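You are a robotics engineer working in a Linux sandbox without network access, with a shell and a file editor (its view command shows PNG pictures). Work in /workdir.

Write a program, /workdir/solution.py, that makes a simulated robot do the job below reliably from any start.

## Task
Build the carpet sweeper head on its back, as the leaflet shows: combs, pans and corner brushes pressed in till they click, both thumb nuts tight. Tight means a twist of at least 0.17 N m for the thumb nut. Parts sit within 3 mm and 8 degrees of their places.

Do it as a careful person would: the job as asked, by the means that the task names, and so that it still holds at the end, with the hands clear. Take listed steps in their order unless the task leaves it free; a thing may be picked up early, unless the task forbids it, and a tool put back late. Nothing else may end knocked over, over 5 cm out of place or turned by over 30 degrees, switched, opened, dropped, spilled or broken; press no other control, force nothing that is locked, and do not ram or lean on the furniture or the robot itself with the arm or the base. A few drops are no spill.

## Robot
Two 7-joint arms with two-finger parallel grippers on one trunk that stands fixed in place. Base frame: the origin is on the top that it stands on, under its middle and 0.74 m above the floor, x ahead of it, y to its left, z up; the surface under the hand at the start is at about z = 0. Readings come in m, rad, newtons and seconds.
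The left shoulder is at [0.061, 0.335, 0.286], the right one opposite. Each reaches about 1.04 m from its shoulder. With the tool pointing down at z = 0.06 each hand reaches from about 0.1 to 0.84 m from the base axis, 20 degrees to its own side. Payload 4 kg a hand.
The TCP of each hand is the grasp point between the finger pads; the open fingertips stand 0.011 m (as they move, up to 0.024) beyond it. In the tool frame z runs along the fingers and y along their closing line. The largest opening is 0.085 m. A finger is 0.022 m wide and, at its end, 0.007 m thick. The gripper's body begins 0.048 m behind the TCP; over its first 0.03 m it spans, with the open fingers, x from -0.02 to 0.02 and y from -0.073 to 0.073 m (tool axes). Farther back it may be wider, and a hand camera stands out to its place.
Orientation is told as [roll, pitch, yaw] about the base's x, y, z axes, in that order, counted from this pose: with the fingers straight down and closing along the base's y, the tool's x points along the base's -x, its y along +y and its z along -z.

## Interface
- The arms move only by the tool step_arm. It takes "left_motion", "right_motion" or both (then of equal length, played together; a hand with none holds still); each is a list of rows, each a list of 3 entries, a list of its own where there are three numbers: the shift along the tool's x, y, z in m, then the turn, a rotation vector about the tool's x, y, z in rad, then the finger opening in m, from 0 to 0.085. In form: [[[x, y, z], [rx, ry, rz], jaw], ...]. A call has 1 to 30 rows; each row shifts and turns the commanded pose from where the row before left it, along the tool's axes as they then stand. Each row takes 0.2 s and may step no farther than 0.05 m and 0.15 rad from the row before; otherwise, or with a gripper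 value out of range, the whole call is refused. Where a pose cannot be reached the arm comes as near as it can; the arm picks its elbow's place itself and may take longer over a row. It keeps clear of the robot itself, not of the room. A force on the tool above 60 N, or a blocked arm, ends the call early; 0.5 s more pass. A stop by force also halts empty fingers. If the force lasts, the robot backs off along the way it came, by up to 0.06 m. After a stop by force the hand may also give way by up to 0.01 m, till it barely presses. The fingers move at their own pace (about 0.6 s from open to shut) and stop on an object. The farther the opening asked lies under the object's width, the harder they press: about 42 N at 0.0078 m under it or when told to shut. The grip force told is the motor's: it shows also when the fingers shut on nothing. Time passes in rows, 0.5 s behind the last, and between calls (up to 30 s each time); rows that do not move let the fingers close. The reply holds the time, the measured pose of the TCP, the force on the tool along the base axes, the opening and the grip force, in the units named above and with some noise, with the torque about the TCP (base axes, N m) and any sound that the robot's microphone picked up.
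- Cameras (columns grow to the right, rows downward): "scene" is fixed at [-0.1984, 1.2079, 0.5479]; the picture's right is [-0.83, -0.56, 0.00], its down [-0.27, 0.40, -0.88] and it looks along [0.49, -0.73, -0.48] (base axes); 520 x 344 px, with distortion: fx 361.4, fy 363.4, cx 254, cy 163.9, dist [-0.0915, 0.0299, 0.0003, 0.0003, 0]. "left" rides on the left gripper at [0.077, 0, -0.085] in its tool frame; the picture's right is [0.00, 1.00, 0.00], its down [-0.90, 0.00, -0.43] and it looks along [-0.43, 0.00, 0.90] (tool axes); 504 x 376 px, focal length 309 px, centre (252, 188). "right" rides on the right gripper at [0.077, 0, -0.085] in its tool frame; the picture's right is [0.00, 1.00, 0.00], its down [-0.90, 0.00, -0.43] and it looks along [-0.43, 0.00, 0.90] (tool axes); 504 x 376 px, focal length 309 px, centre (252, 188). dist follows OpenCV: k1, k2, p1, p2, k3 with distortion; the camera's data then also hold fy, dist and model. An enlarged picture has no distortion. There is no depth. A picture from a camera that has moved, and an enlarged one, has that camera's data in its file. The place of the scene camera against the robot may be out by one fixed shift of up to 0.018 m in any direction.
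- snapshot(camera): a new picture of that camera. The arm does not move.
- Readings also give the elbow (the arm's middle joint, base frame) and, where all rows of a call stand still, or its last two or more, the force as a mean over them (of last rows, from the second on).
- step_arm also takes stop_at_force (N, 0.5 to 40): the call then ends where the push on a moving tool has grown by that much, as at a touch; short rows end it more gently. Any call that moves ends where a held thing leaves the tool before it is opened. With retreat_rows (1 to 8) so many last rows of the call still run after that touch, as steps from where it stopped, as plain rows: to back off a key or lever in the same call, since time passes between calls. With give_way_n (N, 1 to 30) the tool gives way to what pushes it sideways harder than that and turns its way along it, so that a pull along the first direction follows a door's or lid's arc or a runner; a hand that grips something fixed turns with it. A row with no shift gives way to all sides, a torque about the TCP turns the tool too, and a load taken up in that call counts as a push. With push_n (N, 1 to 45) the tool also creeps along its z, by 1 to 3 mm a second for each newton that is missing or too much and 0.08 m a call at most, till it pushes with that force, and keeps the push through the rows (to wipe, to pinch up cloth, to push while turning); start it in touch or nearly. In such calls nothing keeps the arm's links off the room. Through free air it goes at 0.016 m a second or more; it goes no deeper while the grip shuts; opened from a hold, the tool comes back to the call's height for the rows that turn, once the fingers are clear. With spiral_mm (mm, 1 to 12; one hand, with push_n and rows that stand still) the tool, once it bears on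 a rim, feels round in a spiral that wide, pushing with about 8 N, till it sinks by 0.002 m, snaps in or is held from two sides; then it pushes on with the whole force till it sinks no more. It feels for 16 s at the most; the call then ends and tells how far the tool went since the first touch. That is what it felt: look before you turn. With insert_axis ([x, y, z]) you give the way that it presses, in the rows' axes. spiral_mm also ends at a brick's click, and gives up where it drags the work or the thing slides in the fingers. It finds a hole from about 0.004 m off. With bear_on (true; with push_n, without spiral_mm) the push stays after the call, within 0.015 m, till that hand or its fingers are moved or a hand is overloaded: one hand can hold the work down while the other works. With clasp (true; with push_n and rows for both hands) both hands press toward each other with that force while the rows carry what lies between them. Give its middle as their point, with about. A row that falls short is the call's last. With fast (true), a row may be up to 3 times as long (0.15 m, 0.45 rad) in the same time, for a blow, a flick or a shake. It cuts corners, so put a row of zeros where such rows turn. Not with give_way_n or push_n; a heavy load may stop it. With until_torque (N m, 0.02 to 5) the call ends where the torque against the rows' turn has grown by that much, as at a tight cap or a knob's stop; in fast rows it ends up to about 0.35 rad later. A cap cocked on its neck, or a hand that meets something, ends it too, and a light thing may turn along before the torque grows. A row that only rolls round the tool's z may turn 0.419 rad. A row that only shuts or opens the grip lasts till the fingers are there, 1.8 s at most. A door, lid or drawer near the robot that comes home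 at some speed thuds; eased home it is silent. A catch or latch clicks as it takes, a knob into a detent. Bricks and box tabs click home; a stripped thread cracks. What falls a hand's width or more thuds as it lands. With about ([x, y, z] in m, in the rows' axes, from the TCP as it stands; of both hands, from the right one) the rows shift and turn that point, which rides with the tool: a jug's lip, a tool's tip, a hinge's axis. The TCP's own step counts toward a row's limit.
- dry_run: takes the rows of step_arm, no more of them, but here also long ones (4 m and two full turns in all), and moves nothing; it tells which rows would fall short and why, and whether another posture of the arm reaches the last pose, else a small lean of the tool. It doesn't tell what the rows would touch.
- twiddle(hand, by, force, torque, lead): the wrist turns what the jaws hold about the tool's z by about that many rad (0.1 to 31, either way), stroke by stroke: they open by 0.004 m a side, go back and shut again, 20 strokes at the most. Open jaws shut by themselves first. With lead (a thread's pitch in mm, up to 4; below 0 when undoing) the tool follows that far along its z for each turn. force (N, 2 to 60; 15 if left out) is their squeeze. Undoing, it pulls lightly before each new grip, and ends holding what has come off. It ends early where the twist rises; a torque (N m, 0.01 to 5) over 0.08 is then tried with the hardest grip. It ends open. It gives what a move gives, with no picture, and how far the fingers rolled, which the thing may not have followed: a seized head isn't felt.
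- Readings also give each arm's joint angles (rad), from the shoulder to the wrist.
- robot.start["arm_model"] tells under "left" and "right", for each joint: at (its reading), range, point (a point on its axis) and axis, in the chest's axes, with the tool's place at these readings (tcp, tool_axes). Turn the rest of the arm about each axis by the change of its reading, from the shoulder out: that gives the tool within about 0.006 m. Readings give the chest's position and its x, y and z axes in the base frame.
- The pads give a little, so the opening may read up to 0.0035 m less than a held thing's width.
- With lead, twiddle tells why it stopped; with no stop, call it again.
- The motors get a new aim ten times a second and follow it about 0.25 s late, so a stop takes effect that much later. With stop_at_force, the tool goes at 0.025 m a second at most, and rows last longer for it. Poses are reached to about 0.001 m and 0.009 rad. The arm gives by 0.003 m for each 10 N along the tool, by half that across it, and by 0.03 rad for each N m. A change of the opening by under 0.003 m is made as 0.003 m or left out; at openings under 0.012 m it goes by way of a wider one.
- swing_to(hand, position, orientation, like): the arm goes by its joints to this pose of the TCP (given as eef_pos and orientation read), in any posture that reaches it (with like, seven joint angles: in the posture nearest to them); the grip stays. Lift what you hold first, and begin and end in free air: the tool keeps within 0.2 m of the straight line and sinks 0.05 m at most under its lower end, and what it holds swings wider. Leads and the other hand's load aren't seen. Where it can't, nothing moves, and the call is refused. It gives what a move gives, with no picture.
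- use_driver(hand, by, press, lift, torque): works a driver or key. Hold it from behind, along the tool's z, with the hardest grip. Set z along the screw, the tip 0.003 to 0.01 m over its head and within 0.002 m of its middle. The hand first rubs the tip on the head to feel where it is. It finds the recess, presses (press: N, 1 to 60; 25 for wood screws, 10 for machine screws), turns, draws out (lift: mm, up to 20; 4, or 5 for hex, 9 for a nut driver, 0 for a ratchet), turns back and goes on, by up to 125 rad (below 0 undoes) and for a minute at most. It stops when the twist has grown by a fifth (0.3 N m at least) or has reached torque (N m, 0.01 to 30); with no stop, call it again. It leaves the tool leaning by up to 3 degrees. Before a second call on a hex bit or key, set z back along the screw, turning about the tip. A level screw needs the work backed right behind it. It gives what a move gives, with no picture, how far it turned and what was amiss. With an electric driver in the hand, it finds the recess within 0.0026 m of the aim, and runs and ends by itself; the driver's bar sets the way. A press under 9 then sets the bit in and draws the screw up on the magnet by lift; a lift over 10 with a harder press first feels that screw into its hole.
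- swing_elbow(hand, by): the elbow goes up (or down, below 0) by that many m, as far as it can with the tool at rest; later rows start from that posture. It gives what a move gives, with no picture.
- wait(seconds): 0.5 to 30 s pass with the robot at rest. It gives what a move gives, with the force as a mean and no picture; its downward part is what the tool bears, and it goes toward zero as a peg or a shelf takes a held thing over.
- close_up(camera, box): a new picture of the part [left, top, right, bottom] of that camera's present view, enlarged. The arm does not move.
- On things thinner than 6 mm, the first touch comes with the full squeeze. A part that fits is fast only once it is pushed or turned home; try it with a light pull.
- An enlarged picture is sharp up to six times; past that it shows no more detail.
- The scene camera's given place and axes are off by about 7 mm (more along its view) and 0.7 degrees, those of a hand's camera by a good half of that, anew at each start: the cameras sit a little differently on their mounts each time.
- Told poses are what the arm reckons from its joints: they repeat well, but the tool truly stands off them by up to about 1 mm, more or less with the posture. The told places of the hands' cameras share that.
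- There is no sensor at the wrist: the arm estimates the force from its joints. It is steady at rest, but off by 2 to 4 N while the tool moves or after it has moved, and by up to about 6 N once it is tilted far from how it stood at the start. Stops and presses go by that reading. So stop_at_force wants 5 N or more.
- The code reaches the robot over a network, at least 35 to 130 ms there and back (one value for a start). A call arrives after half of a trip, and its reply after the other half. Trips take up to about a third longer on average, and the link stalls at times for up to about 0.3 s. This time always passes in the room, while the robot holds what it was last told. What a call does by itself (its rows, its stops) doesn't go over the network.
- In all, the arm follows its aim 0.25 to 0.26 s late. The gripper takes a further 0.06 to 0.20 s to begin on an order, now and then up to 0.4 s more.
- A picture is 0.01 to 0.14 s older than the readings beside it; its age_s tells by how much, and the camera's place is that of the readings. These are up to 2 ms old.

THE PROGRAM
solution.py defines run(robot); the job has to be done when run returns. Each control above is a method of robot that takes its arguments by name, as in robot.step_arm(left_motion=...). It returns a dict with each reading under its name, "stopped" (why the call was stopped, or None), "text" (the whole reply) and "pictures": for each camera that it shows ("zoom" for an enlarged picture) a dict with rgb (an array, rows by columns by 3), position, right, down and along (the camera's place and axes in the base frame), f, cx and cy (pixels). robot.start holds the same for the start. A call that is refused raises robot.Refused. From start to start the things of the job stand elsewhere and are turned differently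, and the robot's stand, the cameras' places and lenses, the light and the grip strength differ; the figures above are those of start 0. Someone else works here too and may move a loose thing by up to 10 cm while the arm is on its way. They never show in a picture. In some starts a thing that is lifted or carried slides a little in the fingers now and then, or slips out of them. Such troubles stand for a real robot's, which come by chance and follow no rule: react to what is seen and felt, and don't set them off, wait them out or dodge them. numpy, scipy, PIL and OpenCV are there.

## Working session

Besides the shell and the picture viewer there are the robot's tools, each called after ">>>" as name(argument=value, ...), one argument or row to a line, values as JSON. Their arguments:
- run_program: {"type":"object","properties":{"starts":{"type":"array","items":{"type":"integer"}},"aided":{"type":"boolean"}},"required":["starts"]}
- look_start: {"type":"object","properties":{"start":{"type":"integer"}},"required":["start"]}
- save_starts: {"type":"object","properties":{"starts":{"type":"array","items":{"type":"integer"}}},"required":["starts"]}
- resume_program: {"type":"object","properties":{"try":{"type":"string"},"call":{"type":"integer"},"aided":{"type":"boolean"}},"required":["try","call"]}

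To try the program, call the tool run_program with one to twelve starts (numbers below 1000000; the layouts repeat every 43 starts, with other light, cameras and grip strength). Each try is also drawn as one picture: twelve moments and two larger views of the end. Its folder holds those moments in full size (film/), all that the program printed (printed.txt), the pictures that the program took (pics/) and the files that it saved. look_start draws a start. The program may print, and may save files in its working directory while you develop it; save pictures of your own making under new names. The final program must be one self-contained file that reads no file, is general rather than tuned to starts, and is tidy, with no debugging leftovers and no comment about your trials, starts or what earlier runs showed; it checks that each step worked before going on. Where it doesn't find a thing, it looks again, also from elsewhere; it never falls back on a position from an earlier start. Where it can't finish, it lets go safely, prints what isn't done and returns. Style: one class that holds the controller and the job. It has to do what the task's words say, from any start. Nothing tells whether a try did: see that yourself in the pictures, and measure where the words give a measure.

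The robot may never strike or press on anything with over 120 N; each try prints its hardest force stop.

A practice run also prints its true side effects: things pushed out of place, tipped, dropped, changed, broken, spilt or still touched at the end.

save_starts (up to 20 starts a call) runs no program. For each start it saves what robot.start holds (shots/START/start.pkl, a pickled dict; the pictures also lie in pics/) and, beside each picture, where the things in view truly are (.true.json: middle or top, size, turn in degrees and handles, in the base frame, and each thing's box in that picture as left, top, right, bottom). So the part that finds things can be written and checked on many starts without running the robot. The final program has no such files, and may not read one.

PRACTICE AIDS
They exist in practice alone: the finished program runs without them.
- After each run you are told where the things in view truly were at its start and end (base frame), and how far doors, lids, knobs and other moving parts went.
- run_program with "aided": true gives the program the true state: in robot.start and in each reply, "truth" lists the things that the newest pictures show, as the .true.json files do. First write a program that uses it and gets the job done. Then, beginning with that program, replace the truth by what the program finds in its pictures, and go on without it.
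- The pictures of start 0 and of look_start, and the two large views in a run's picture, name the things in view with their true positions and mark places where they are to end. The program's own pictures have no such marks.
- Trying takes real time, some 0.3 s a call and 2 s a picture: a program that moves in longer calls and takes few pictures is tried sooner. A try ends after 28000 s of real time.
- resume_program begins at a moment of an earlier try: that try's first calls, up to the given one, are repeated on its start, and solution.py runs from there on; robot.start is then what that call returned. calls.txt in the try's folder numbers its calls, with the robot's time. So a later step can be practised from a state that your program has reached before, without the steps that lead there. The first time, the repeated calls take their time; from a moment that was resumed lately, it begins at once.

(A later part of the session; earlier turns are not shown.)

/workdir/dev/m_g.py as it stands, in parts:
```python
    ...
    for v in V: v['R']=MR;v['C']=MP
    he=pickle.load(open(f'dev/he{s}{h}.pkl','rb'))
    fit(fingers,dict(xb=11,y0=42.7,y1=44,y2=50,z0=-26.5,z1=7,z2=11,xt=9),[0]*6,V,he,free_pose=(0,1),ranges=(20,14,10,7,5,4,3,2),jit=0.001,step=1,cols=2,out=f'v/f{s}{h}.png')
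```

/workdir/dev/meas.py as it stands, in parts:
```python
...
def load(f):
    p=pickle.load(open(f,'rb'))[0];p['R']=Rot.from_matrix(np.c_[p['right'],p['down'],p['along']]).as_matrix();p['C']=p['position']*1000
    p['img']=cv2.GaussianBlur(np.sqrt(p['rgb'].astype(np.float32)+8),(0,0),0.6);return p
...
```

View /workdir/v/a.png

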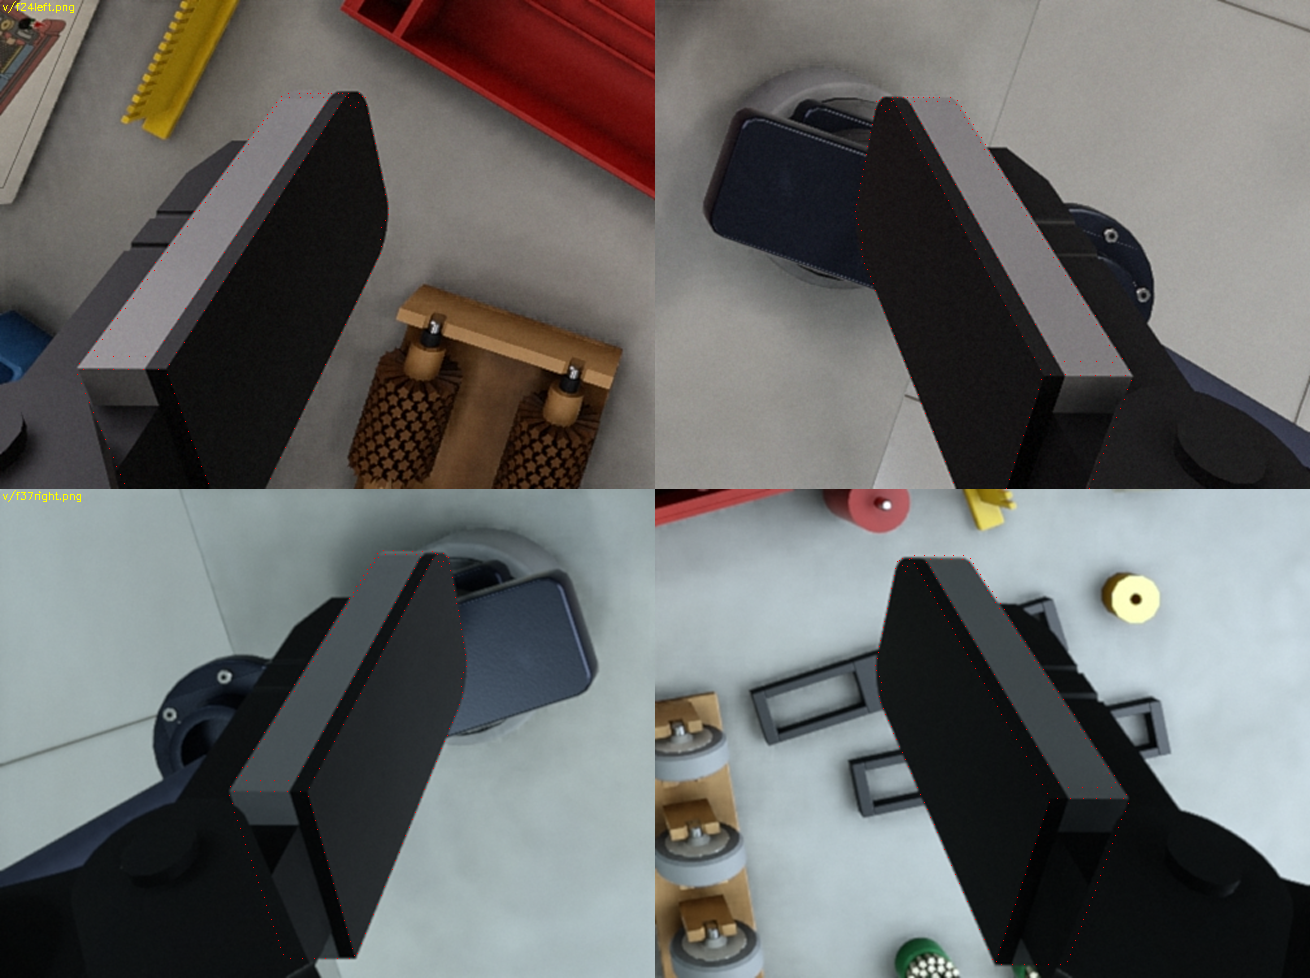

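```bash
cd /workdir && mkdir -p src
cat > src/1_geom.py <<'E'
"""Build a carpet sweeper head with two arms, in the order of its leaflet.

Every thing is modelled by boxes and cylinders. It is found by its colour and measured by
fitting the model's edges to a hand camera's picture. A held part and its seat are measured
in the same picture, so that the errors of camera and arm drop out. Lengths are in metres,
those of the models in millimetres; a pose is a 4 x 4 matrix.
"""
from functools import lru_cache
from types import SimpleNamespace as Record

import cv2
import numpy as np
from numpy.linalg import inv, norm
from scipy.spatial.transform import Rotation

MM = 0.001
PI = np.pi
BOTH = (-1, 1)
HANDS = ("left", "right")
OTHER = {"left": "right", "right": "left"}
SIDE = {"left": 1, "right": -1}


# ---------------------------------------------------------------- poses

def pose(position=(0, 0, 0), turn=(0, 0, 0)):
    result = np.eye(4)
    result[:3, :3] = cv2.Rodrigues(np.array(turn, float))[0]
    result[:3, 3] = position
    return result


def shift(x=0.0, y=0.0, z=0.0):
    return pose((x, y, z))


def spin(x=0.0, y=0.0, z=0.0):
    return pose(turn=(x, y, z))


def apply(frame, points):
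    return np.asarray(points) @ frame[:3, :3].T + frame[:3, 3]


def turn_of(frame):
    return Rotation.from_matrix(frame[:3, :3]).as_rotvec()


def wrap(angle):
    return (angle + PI) % (2 * PI) - PI


def gap(a, b):
    """Distance between two poses as seen from above."""
    return norm(a[:2, 3] - b[:2, 3])


DOWN = spin(x=PI)
READING_ZERO = spin(y=PI)
NOMINAL_MOUNT = shift(0.0768, 0, -0.0846) @ spin(y=-0.445) @ spin(z=PI / 2)


# ---------------------------------------------------------------- solids

def box(x0, x1, y0, y1, z0, z1, round_about=-1):
    return [min(x0, x1), min(y0, y1), min(z0, z1), max(x0, x1), max(y0, y1), max(z0, z1), round_about]


def post(x, y, radius, z0, z1):
    return box(x - radius, x + radius, y - radius, y + radius, z0, z1, 2)


def axle(radius, x0, x1):
    return box(x0, x1, -radius, radius, -radius, radius, 0)


def solid(blocks):
    """The union of boxes and cylinders."""
    blocks = np.array(blocks, float)
    low, high, axis = blocks[:, :3] * MM, blocks[:, 3:6] * MM, blocks[:, 6].astype(int)
    return Record(middle=(low + high) / 2, half=(high - low) / 2, axis=axis, low=low.min(0), high=high.max(0),
                  radial=(axis[:, None] >= 0) & (np.arange(3) != axis[:, None]),
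                  radius=norm(np.maximum(-low.min(0), high.max(0))))


def distance(shape, points):
    """Signed distance from each point to the solid."""
    offset = np.abs(points[:, None] - shape.middle)
    beyond = offset - shape.half
    is_round = shape.axis >= 0
    if is_round.any():
        radial = shape.radial[is_round]
        rim = norm(offset[:, is_round] * radial, axis=2) - (shape.half[is_round] * radial).max(1)
        end = (beyond[:, is_round] * ~radial).sum(2)
        beyond[:, is_round] = np.stack([rim, end, np.full_like(rim, -1)], 2)
    return (norm(np.maximum(beyond, 0), axis=2) + np.minimum(beyond.max(2), 0)).min(1)


def crosses(shape, points, eye, grow=-0.05 * MM, behind=False):
    """Whether the solid lies between each point and the eye (or, with behind, anywhere on that line)."""
    half = shape.half + grow
    start = (points[:, None] - shape.middle) / half
    way = (eye - points)[:, None] / half + 1e-9
    a = (way * way * shape.radial).sum(2) + 1e-12
    b = (start * way * shape.radial).sum(2)
    square = b * b - a * ((start * start * shape.radial).sum(2) - 1)
    root = np.sqrt(np.maximum(square, 0))
    enter = np.maximum((-start / way - 1 / np.abs(way)).max(2), (-b - root) / a)
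    leave = np.minimum((-start / way + 1 / np.abs(way)).min(2), (-b + root) / a)
    return ((square > 0) & (leave > enter) & (behind | (leave > 0))).any(1)


def spaced(length, step):
    """Evenly spread values within -1..1, about a step apart on that length."""
    count = max(1, round(length / step))
    return (2 * np.arange(count) + 1) / count - 1


def modelled(blocks, step, holes=(), tinted=None):
    """A solid with samples of its convex edges, and of the inside of its first (tinted) blocks."""
    shape, unit, rows = solid(blocks), np.eye(3), []
    shape.step = step * MM
    for middle, half, axis in zip(shape.middle, shape.half, shape.axis):
        for k in range(3) if axis < 0 else [axis]:
            along, a, b = unit[k], unit[(k + 1) % 3], unit[(k + 2) % 3]
            if axis < 0:
                rows += [(middle + half * (t * along + i * a + j * b), along, a, b)
                         for t in spaced(2 * half[k], shape.step) for i in BOTH for j in BOTH]
                continue
            for angle in PI * spaced(max(2 * PI * half @ a, 10 * shape.step), shape.step):
                out = np.cos(angle) * a + np.sin(angle) * b
                rows += [(middle + half * (out + i * along), np.cross(along, out), out, along) for i in BOTH]
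    points, tangents, a, b = np.array(rows).transpose(1, 0, 2)
    filled = sum(distance(shape, points + 0.15 * MM * (i * a + j * b)) < 0 for i in BOTH for j in BOTH)
    shape.points, shape.tangents = points[filled == 1], tangents[filled == 1]
    for radius, z in holes:
        angle = PI * spaced(24, 1)
        out = np.c_[np.cos(angle), np.sin(angle), 0 * angle]
        shape.points = np.r_[shape.points, (radius * out + [0, 0, z]) * MM]
        shape.tangents = np.r_[shape.tangents, np.cross([0, 0, 1], out)]
    cloud = np.random.default_rng(0).uniform(shape.low, shape.high, (3000, 3))
    shape.filling = cloud[distance(solid(blocks[:tinted]), cloud) < -0.6 * MM][:80]
    return shape


def edges_seen(shape, eye):
    """Points and tangents of the edges and cylinder flanks that show from the eye."""
    points, tangents = [shape.points], [shape.tangents]
    for middle, half, axis, radial in zip(shape.middle, shape.half, shape.axis, shape.radial):
        towards, radius = (eye - middle) * radial, (half * radial).max()
        if axis < 0 or norm(towards) < 1.2 * radius:
            continue
        along, cosine = np.eye(3)[axis], radius / norm(towards)
        line = middle + cosine ** 2 * towards + np.outer(spaced(2 * half[axis], shape.step), half * along)
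        aside = cosine * np.sqrt(1 - cosine ** 2) * np.cross(along, towards)
        points += [line + aside, line - aside]
        tangents += [np.tile(along, (2 * len(line), 1))]
    points, tangents = np.vstack(points), np.vstack(tangents)
    shown = ~crosses(shape, points, eye)
    return points[shown], tangents[shown]


def skin(shape, step):
    """Points on the surface of a solid, for clearance checks."""
    found = []
    for middle, half, radial in zip(shape.middle, shape.half, shape.radial):
        grid = np.stack(np.meshgrid(*[np.linspace(-1, 1, 2 + int(2 * h / step)) for h in half]), -1).reshape(-1, 3)
        grid = grid[np.abs(grid).max(1) == 1]
        grid /= np.where(radial, np.maximum(1, norm(grid * radial, axis=1))[:, None], 1)
        found.append(middle + half * grid)
    return np.vstack(found)


E
cat > src/2_models.py <<'E'
# ---------------------------------------------------------------- the kit

def housing_shape():
    blocks = [box(-118, 118, -98, 98, 0, 4)]
    for s in BOTH:
        blocks += [box(-118, 118, s * 94.85, s * 98, 0, 43.9), box(s * 114.8, s * 118, -98, 98, 0, 43.9),
                   box(-88, 88, s * 37.5, s * 39.5, 1, 8.8), box(-88, 88, s * 54.5, s * 56.5, 1, 8.8),
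                   box(s * 86, s * 90.5, -96, 96, 1, 37), box(s * 109.85, s * 116, -96, 96, 1, 37),
                   post(s * 100.2, 0, 7, 1, 44), post(s * 100.2, 0, 3, 1, 59.5),
                   box(-114, 114, s * 97, s * 100.7, 17, 26.2),
                   box(s * 86, s * 90.5, -18.6, 18.6, 1, 44), box(s * 109.85, s * 116, -48.1, 48.1, 1, 44)]
        for t in BOTH:
            blocks += [box(s * 86, s * 90.5, t * 26.4, t * 48.1, 1, 44), box(s * 86, s * 90.5, t * 55.9, t * 96, 1, 44),
                       box(s * 109.85, s * 116, t * 55.9, t * 96, 1, 44), box(s * 116, s * 130, t * 69, t * 91, 0, 40),
                       post(s * 135, t * 80, 14.85, 0, 44), post(s * 135, t * 80, 2.3, 1, 53.3)]
    return modelled(blocks, 3)


def rack_shape():
    blocks = [box(-95, 95, -25, 25, 0, 4.5)]
    for x in RACK_SLOTS:
        for s in BOTH:
            blocks += [box(x + s * 10.1, x + s * 15.2, y0, y1, 1, top)
                       for y0, y1, top in ((-12, 12, 27), (-12, -4, 34), (4, 12, 34))]
    return modelled(blocks, 3, tinted=1)


def cradle_shape():
    blocks = [box(-92, 92, -54.6, 54.6, 0, 4.5)]
    for s in BOTH:
        blocks += [box(s * 86, s * 92, y0, y1, 1, top)
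                   for y0, y1, top in ((-54.6, 54.6, 25), (-54.6, -40, 32), (-32, 32, 32), (40, 54.6, 32))]
    return modelled(blocks, 3)


RACK_SLOTS = (-78, -26, 26, 78)
SHAPES = {
    "housing": housing_shape(),
    "rack": rack_shape(),
    "cradle": cradle_shape(),
    "comb": modelled([box(-84.9, 84.9, -6.95, 6.95, 0.2, 3.8), box(-70, 70, -1.5, 1.5, 1, 37.7)], 2),
    "pan": modelled([box(-85.4, 85.4, -18.4, 18.4, 0.5, 2), box(-3, 3, -15.3, 15.3, 1, 39.8)]
                    + [box(-85.4, 85.4, s * 16.5, s * 18.4, 0.5, 32) for s in BOTH]
                    + [box(s * 83.5, s * 85.4, -18.4, 18.4, 0.5, 32) for s in BOTH], 2.5),
    "wheel": modelled([axle(23.2, -4.5, 4.5), axle(21.7, -6, 6), axle(16.5, -6.25, 6.25), axle(4.5, -9, 9),
                       axle(3, -13.2, 13.2)], 1.5, tinted=2),
    "roller": modelled([axle(20.5, -64.5, -16.4), axle(20.5, 16.4, 64.5), axle(8.6, -78.2, 78.2),
                        axle(4.9, -85.1, 85.1), axle(3, -89.2, 89.2)], 2, tinted=2),
    "guard": modelled([box(-14.45, 14.45, -27.4, 27.4, 0.2, 7.8)]
                      + [box(s * 9.75, s * 14.45, -82.85, 82.85, 0.2, 7.8) for s in BOTH]
                      + [box(-14.45, 14.45, s * 76.7, s * 82.85, 0.2, 7.8) for s in BOTH], 2,
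                      holes=((3.55, 7.9), (3.55, 0.1))),
    "nut": modelled([post(0, 0, 12.15, 0, 10.5)], 1, holes=((3.2, 10.5), (3.2, 0))),
    "brush": modelled([post(0, 0, 13.9, 0.3, 9.8), post(0, 0, 12.5, 1, 11)], 1),
}
BULKS = dict(SHAPES, brush=solid([post(0, 0, 13.9, 0, 19)]),
             leaflet=solid([box(-97 + 9.3 * k, 97, -210, 210, 0, 13.3 * (k + 1)) for k in range(20)]),
             trunk=solid([post(0, 0, 50, 0, 60), box(-100, 75, -45, 45, 0, 150), box(-160, 0, -30, 30, 0, 900)]))


def fingertip(opening):
    """How far the fingertips stand beyond the TCP; they move on an arc."""
    return np.sqrt(0.0575 ** 2 - (opening / 2 - 0.0057) ** 2) - 0.0332


@lru_cache(maxsize=None)
def gripper(opening_mm):
    """The hand at that opening: what hides things from its camera, and its surface in three degrees of detail."""
    y, tip = opening_mm / 2, fingertip(opening_mm * MM) / MM
    fingers, links = [], []
    for s in BOTH:
        fingers += [box(-11, 11, s * y, s * (y + 7.5), tip - 37.5, tip),
                    box(-7, 7, s * (y + 7), s * (y + 12), tip - 37.5, tip - 6)]
        links += [box(-14, 14, s * y, s * (y + 18), tip - 52, tip - 36),
                  box(-20, 20, s * y, s * (y + 32), tip - 62, tip - 43),
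                  box(-20, 20, 0, s * (y / 2 + 52), -100, tip - 60)]
    body = [post(0, 0, 47, -330, -85), box(35, 104, -16, 16, -118, -76), box(-62, -35, -18, 18, -110, -66),
            box(30, 88, -46, 46, -165, -125)]
    return Record(shape=solid(fingers + links), fingers=skin(solid(fingers), 0.005),
                  links=skin(solid(links), 0.014), body=skin(solid(body), 0.03))


OPEN_PADS = modelled([block for s in BOTH for block in (
    box(-10.95, 11, s * 42.85, s * 49.55, -26.8, 7.8), box(0, 11.2, s * 44.27, s * 49.55, -25.8, 6.8),
    box(-8.5, 8.5, s * 42.85, s * 49.55, 0, 10.8))], 1.2)


E
cat > src/3_vision.py <<'E'
# ---------------------------------------------------------------- pictures

def make_view(picture, tool, mount, opening):
    image = cv2.GaussianBlur(picture["rgb"].astype(np.float32), (0, 0), 0.7)
    return Record(image=image, tool=tool, camera=tool @ mount, f=picture["f"], masks={},
                  centre=np.array([picture["cx"], picture["cy"]]) - 0.5,
                  hand=(gripper(round(opening / MM)).shape, tool))


def project(view, points):
    local = (points - view.camera[:3, 3]) @ view.camera[:3, :3]
    return local[..., :2] / np.maximum(local[..., 2:], 0.01) * view.f + view.centre


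def rays(view, pixels):
    flat = (pixels - view.centre) / view.f
    return np.c_[flat, np.ones(len(flat))] @ view.camera[:3, :3].T


def on_level(view, pixels, z):
    """Where the pixels' rays meet the level z."""
    way, eye = rays(view, pixels), view.camera[:3, 3]
    return eye + way * ((z - eye[2]) / np.minimum(way[:, 2:], -0.05))


def in_frame(view, pixels, border=3):
    return ((pixels > border) & (pixels < np.array(view.image.shape[1::-1]) - 1 - border)).all(-1)


def sample(image, pixels, outside=None):
    border = cv2.BORDER_REPLICATE if outside is None else cv2.BORDER_CONSTANT
    return cv2.remap(image, np.clip(pixels, -9, 9999).astype(np.float32), None, cv2.INTER_LINEAR,
                     borderMode=border, borderValue=outside or 0)


def covered(view, points, blockers, grow=1.2 * MM):
    """Whether each point is hidden by one of the (shape, pose) pairs."""
    hidden = np.zeros(len(points), bool)
    for shape, frame in blockers:
        back = inv(frame)
        hidden |= crosses(shape, apply(back, points), apply(back, view.camera[:3, 3]), grow)
    return hidden


def colour_mask(view, colour):
    """1 where the picture has that colour, 0 where it has not, and NaN behind the fingers."""
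    if not view.masks:
        image = view.image
        light = image.max(2)
        plain = (light - image.min(2) < 0.3 * light) & (light > 0.7 * np.percentile(light, 70))
        grey = np.median(image[plain], axis=0) if plain.sum() > 500 else np.full(3, 140.0)
        hue, strength, value = cv2.split(cv2.cvtColor((image / grey).astype(np.float32), cv2.COLOR_RGB2HSV))
        vivid = strength * value > 0.05
        width = int(0.045 * view.f / view.camera[2, 3]) | 1
        around = cv2.morphologyEx(cv2.blur(value, (3, 3)), cv2.MORPH_CLOSE, np.ones((width, width), np.uint8))
        rows, columns = light.shape
        grid = np.mgrid[2:rows:4, 2:columns:4][::-1].transpose(1, 2, 0)
        fingers = covered(view, view.camera[:3, 3] + rays(view, grid.reshape(-1, 2)), [view.hand])
        view.masks = {
            "fingers": cv2.resize(fingers.reshape(grid.shape[:2]).astype(np.float32), (columns, rows)) > 0.2,
            "red": vivid & ((hue < 14) | (hue > 340)) & (strength > 0.38),
            "yellow": vivid & (hue > 37) & (hue < 68) & (strength > np.clip(1.5 - value, 0.16, 0.55)),
            "wood": vivid & (hue > 15) & (hue < 43) & (strength > 0.27),
            "brown": (hue > 8) & (hue < 42) & (strength > 0.25) & (value < 0.75),
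            "green": vivid & (hue > 85) & (hue < 170) & (strength > 0.2),
            "blue": vivid & (hue > 195) & (hue < 235) & (strength > 0.38),
            "dark": (value < 0.62 * around) & (strength * value < 0.13),
            "grey": strength < 0.22}
    return np.where(view.masks["fingers"], np.nan, view.masks[colour]).astype(np.float32)


def search(score, spread, count=1000, rounds=4):
    """Random search around zero that narrows down on the best trials; score(trials, fineness)."""
    random = np.random.default_rng(1)
    best = np.zeros((1, len(spread)))
    for k in range(rounds):
        noise = random.normal(size=(count, len(spread))) * spread * (0.6 * 0.45 ** k if k else 1.2)
        trials = np.r_[best, best[random.integers(len(best), size=count)] + noise]
        scores = score(trials, 0.5 ** k)
        best = trials[np.argsort(-scores)[:max(3, 24 >> k)]]
    return best[0], scores.max()


def edge_model(shape, frame, view, about, blockers, outline):
    """The model's visible edge points in the picture: pixels, normals, their change with the pose, px per m."""
    eye = apply(inv(frame), view.camera[:3, 3])
    points, tangents = edges_seen(shape, eye)
    world = apply(frame, points)
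    keep = in_frame(view, project(view, world))
    keep[keep] = ~covered(view, world[keep], blockers)
    points, tangents, world = points[keep], tangents[keep], world[keep]
    across = np.cross(tangents, points - eye)
    across /= norm(across, axis=1, keepdims=True) + 1e-12
    if outline:
        ahead, back = (crosses(shape, points + s * 0.7 * MM * across, eye, behind=True) for s in (1, -1))
        world, across = world[ahead != back], (across * np.where(ahead, -1, 1)[:, None])[ahead != back]
    across = across @ frame[:3, :3].T
    normals = (across @ view.camera[:3, :3])[:, :2]
    length = norm(normals, axis=1, keepdims=True) + 1e-9
    scale = view.f / ((world - view.camera[:3, 3]) @ view.camera[:3, 2:3]) / length
    local = across @ about[:3, :3]
    slopes = np.c_[local, np.cross(apply(inv(about), world), local)] * scale
    return project(view, world), normals / length, slopes, scale[:, 0]


def edge_profiles(image, pixels, normals, offsets):
    """Contrast across each edge point at these offsets; in a mask, the fall from inside to outside."""
    step = offsets[1] - offsets[0]
    line = np.r_[offsets[0] - step, offsets, offsets[-1] + step]
    spots = pixels[:, None] + line[:, None] * normals[:, None]
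    along = (normals[:, ::-1] * [1, -1])[:, None]
    values = sum(sample(image, spots + k * along) for k in (-1.7, 0, 1.7)) / 3
    fall = values[:, :-2] - values[:, 2:]
    return norm(fall, axis=2) if image.ndim == 3 else 60 * np.maximum(np.nan_to_num(fall), 0)


def align(shape, frame, view, spread, about=None, blockers=None, mask=None):
    """Fit a model's edges to a picture, or its outline to a mask.

    spread is the doubt about the pose: three shifts and three turns in the frame about.
    Gives the fitted pose and the share of the model's edge points that lie on an edge.
    """
    about = pose(frame[:3, 3]) if about is None else about
    blockers = [view.hand] if blockers is None else blockers
    image = view.image if mask is None else cv2.GaussianBlur(mask, (3, 3), 0.8)
    spread, change, share = np.array(spread, float), np.zeros(6), 0.0

    def moved():
        return about @ pose(change[:3], change[3:]) @ inv(about) @ frame

    for doubt in (1.0, 0.25, 0.0):
        pixels, normals, slopes, scale = edge_model(shape, moved(), view, about, blockers, mask is not None)
        if len(pixels) < 15:
            return frame, 0.0
        wander = norm(slopes * spread * doubt, axis=1)
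        if np.percentile(wander, 90) > 1:
            some = slice(None, None, 1 + len(pixels) // 500)
            change += best_overlay(image, pixels[some], normals[some], slopes[some], spread, doubt, change)
        if doubt < 1:
            change, share = snap_to_edges(image, pixels, normals, slopes, scale, spread, change)
    return moved(), share


def best_overlay(image, pixels, normals, slopes, spread, doubt, change):
    """The change of pose that lays the most edge points on contrast."""
    wander = np.percentile(norm(slopes * spread * doubt, axis=1), 90)
    step = max(1.0, wander / 20)
    count = int(3 * wander / step) + 4
    contrast = edge_profiles(image, pixels, normals, step * np.arange(-count, count + 1))
    contrast = (contrast / (contrast + 25)).astype(np.float32)
    starts = np.arange(len(pixels)) * (2 * count + 1)

    def score(trials, fineness):
        width = int(0.3 * wander * fineness / step) | 1
        table = cv2.blur(cv2.dilate(contrast, np.ones((1, width), np.uint8)), (width, 1))
        table[:, [0, -1]] = 0
        index = np.clip(trials @ slopes.T / step + count + 0.5, 0, 2 * count).astype(int)
        return table.ravel()[index + starts].mean(1) - 0.003 * (((change + trials) / spread) ** 2).sum(1)

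    return search(score, spread * doubt)[0]


def snap_to_edges(image, pixels, normals, slopes, scale, spread, start):
    """Robust least squares on the nearest strong edges."""
    offsets, rows = np.arange(-7, 7.1, 0.5), np.arange(len(pixels))
    contrast = edge_profiles(image, pixels, normals, offsets)
    left, middle, right = contrast[:, :-2], contrast[:, 1:-1], contrast[:, 2:]
    peaks = np.sqrt(middle) * ((middle >= left) & (middle >= right) & (middle > 3))
    places = offsets[1:-1] + 0.25 * (right - left) / np.maximum(2 * middle - left - right, 1e-3)
    tolerance = np.maximum(0.7, 0.3 * MM * scale)
    change = start.copy()
    for slack in (3, 2, 1.5, 1, 1, 1):
        expected = slopes @ (change - start)
        pick = (peaks * np.exp(-((offsets[1:-1] - expected[:, None]) / (2 * slack * tolerance[:, None])) ** 2)).argmax(1)
        strength = peaks[rows, pick] ** 2
        miss = np.where(strength > 0, places[rows, pick] - expected, 0)
        weight = strength / (strength + 10) / (1 + (miss / (slack * tolerance)) ** 2) / tolerance ** 2
        weight *= min(1, 150 / len(pixels))
        change += np.linalg.solve((slopes.T * weight) @ slopes + np.diag(spread ** -2),
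                                  slopes.T @ (weight * miss) - change / spread ** 2)
    return change, np.mean((strength > 5) & (np.abs(miss) < 1.5 * tolerance))


E
cat > dev/lib.py <<'E'
import glob,pickle,time,sys,os
for _f in sorted(glob.glob('/workdir/src/[0-9]*.py')): exec(compile(open(_f).read(),_f,'exec')) if _f[13]<'5' else None
np.set_printoptions(precision=2,suppress=True,linewidth=200)
def oldview(f,mount=NOMINAL_MOUNT):
    p,tr=pickle.load(open(f,'rb')); T=np.eye(4); T[:3,3],T[:3,:3]=p['tool']
    v=make_view(p,T,mount,0.085); v.truth=tr; v.rgb=p['rgb']; return v
def draw(im,view,shape,T,col=(0,255,255),k=1,blockers=None):
    px=edge_model(shape,T,view,T,[view.hand] if blockers is None else blockers,False)[0]
    for q in np.round((px+.5)*k-.5).astype(int): im[q[1],q[0]]=col
def canvas(view,k=1): return cv2.resize(np.ascontiguousarray(view.rgb[:,:,::-1]),None,fx=k,fy=k,interpolation=cv2.INTER_CUBIC)
def mont(ims,cols,out='/workdir/v/a.png'):
    ims=list(ims)
    while len(ims)%cols: ims.append(ims[0]*0)
    cv2.imwrite(out,np.vstack([np.hstack(ims[i:i+cols]) for i in range(0,len(ims),cols)]))
E
cat > /tmp/t.py <<'E'
import sys; sys.path.insert(0,'dev')
from lib import *
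for s in (24,26,37):
  for h in HANDS:
    he=pickle.load(open(f'dev/he{s}{h}.pkl','rb')); ref=NOMINAL_MOUNT@pose(he[:3]*MM,he[3:]/300)
    V=[oldview(f'runs/007_start{s}/s_{h}{i}.pkl') for i in range(4)]
    def cal(v,m,sp):
        v.tool=np.eye(4); v.camera=m
        T,q=align(OPEN_PADS,np.eye(4),v,sp,about=m,blockers=[]); return inv(T)@m,q
    def rep(m,q):
        D=shift(z=-0.024)@m@inv(ref)@shift(z=0.024); return f'{D[:3,3]*1000} {turn_of(D)*1000} {q:.2f}'
    t=time.time();sp=[.004]*3+[.007]*3
    a=rep(*cal(V[1],NOMINAL_MOUNT,sp))
    v=V[0]; v.image=np.mean([w.image for w in V],0)
    print(s,h,rep(*cal(v,NOMINAL_MOUNT,sp)),' single',a,round(time.time()-t,2))
E
python3 /tmp/t.py
```

```text
24 left [ 0.33 -0.22 -0.16] [ 0.03  2.   -0.92] 0.84  single [ 0.28 -0.24 -0.13] [ 0.32  1.98 -2.09] 0.69 0.07
24 right [ 0.04 -0.2   0.32] [-1.59  3.87 -5.38] 0.85  single [ 0.07 -0.19  0.34] [-1.42  4.23 -4.86] 0.82 0.08
26 left [ 0.52  0.36 -0.12] [ 2.44  0.38 -1.47] 0.93  single [0.48 0.38 0.01] [ 2.56  1.26 -0.98] 0.66 0.07
26 right [ 0.16 -0.01  0.17] [ 0.21 -2.27  1.49] 0.86  single [0.2  0.   0.14] [-0.1  -1.48  2.28] 0.85 0.07
37 left [ 0.3   0.16 -0.21] [0.74 2.91 4.5 ] 0.91  single [ 0.3   0.15 -0.18] [0.98 3.01 3.6 ] 0.67 0.07
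37 right [ 0.25 -0.19  0.56] [-1.22  7.38 -0.54] 0.86  single [ 0.24 -0.21  0.58] [-1.39  7.34 -0.26] 0.85 0.06
```

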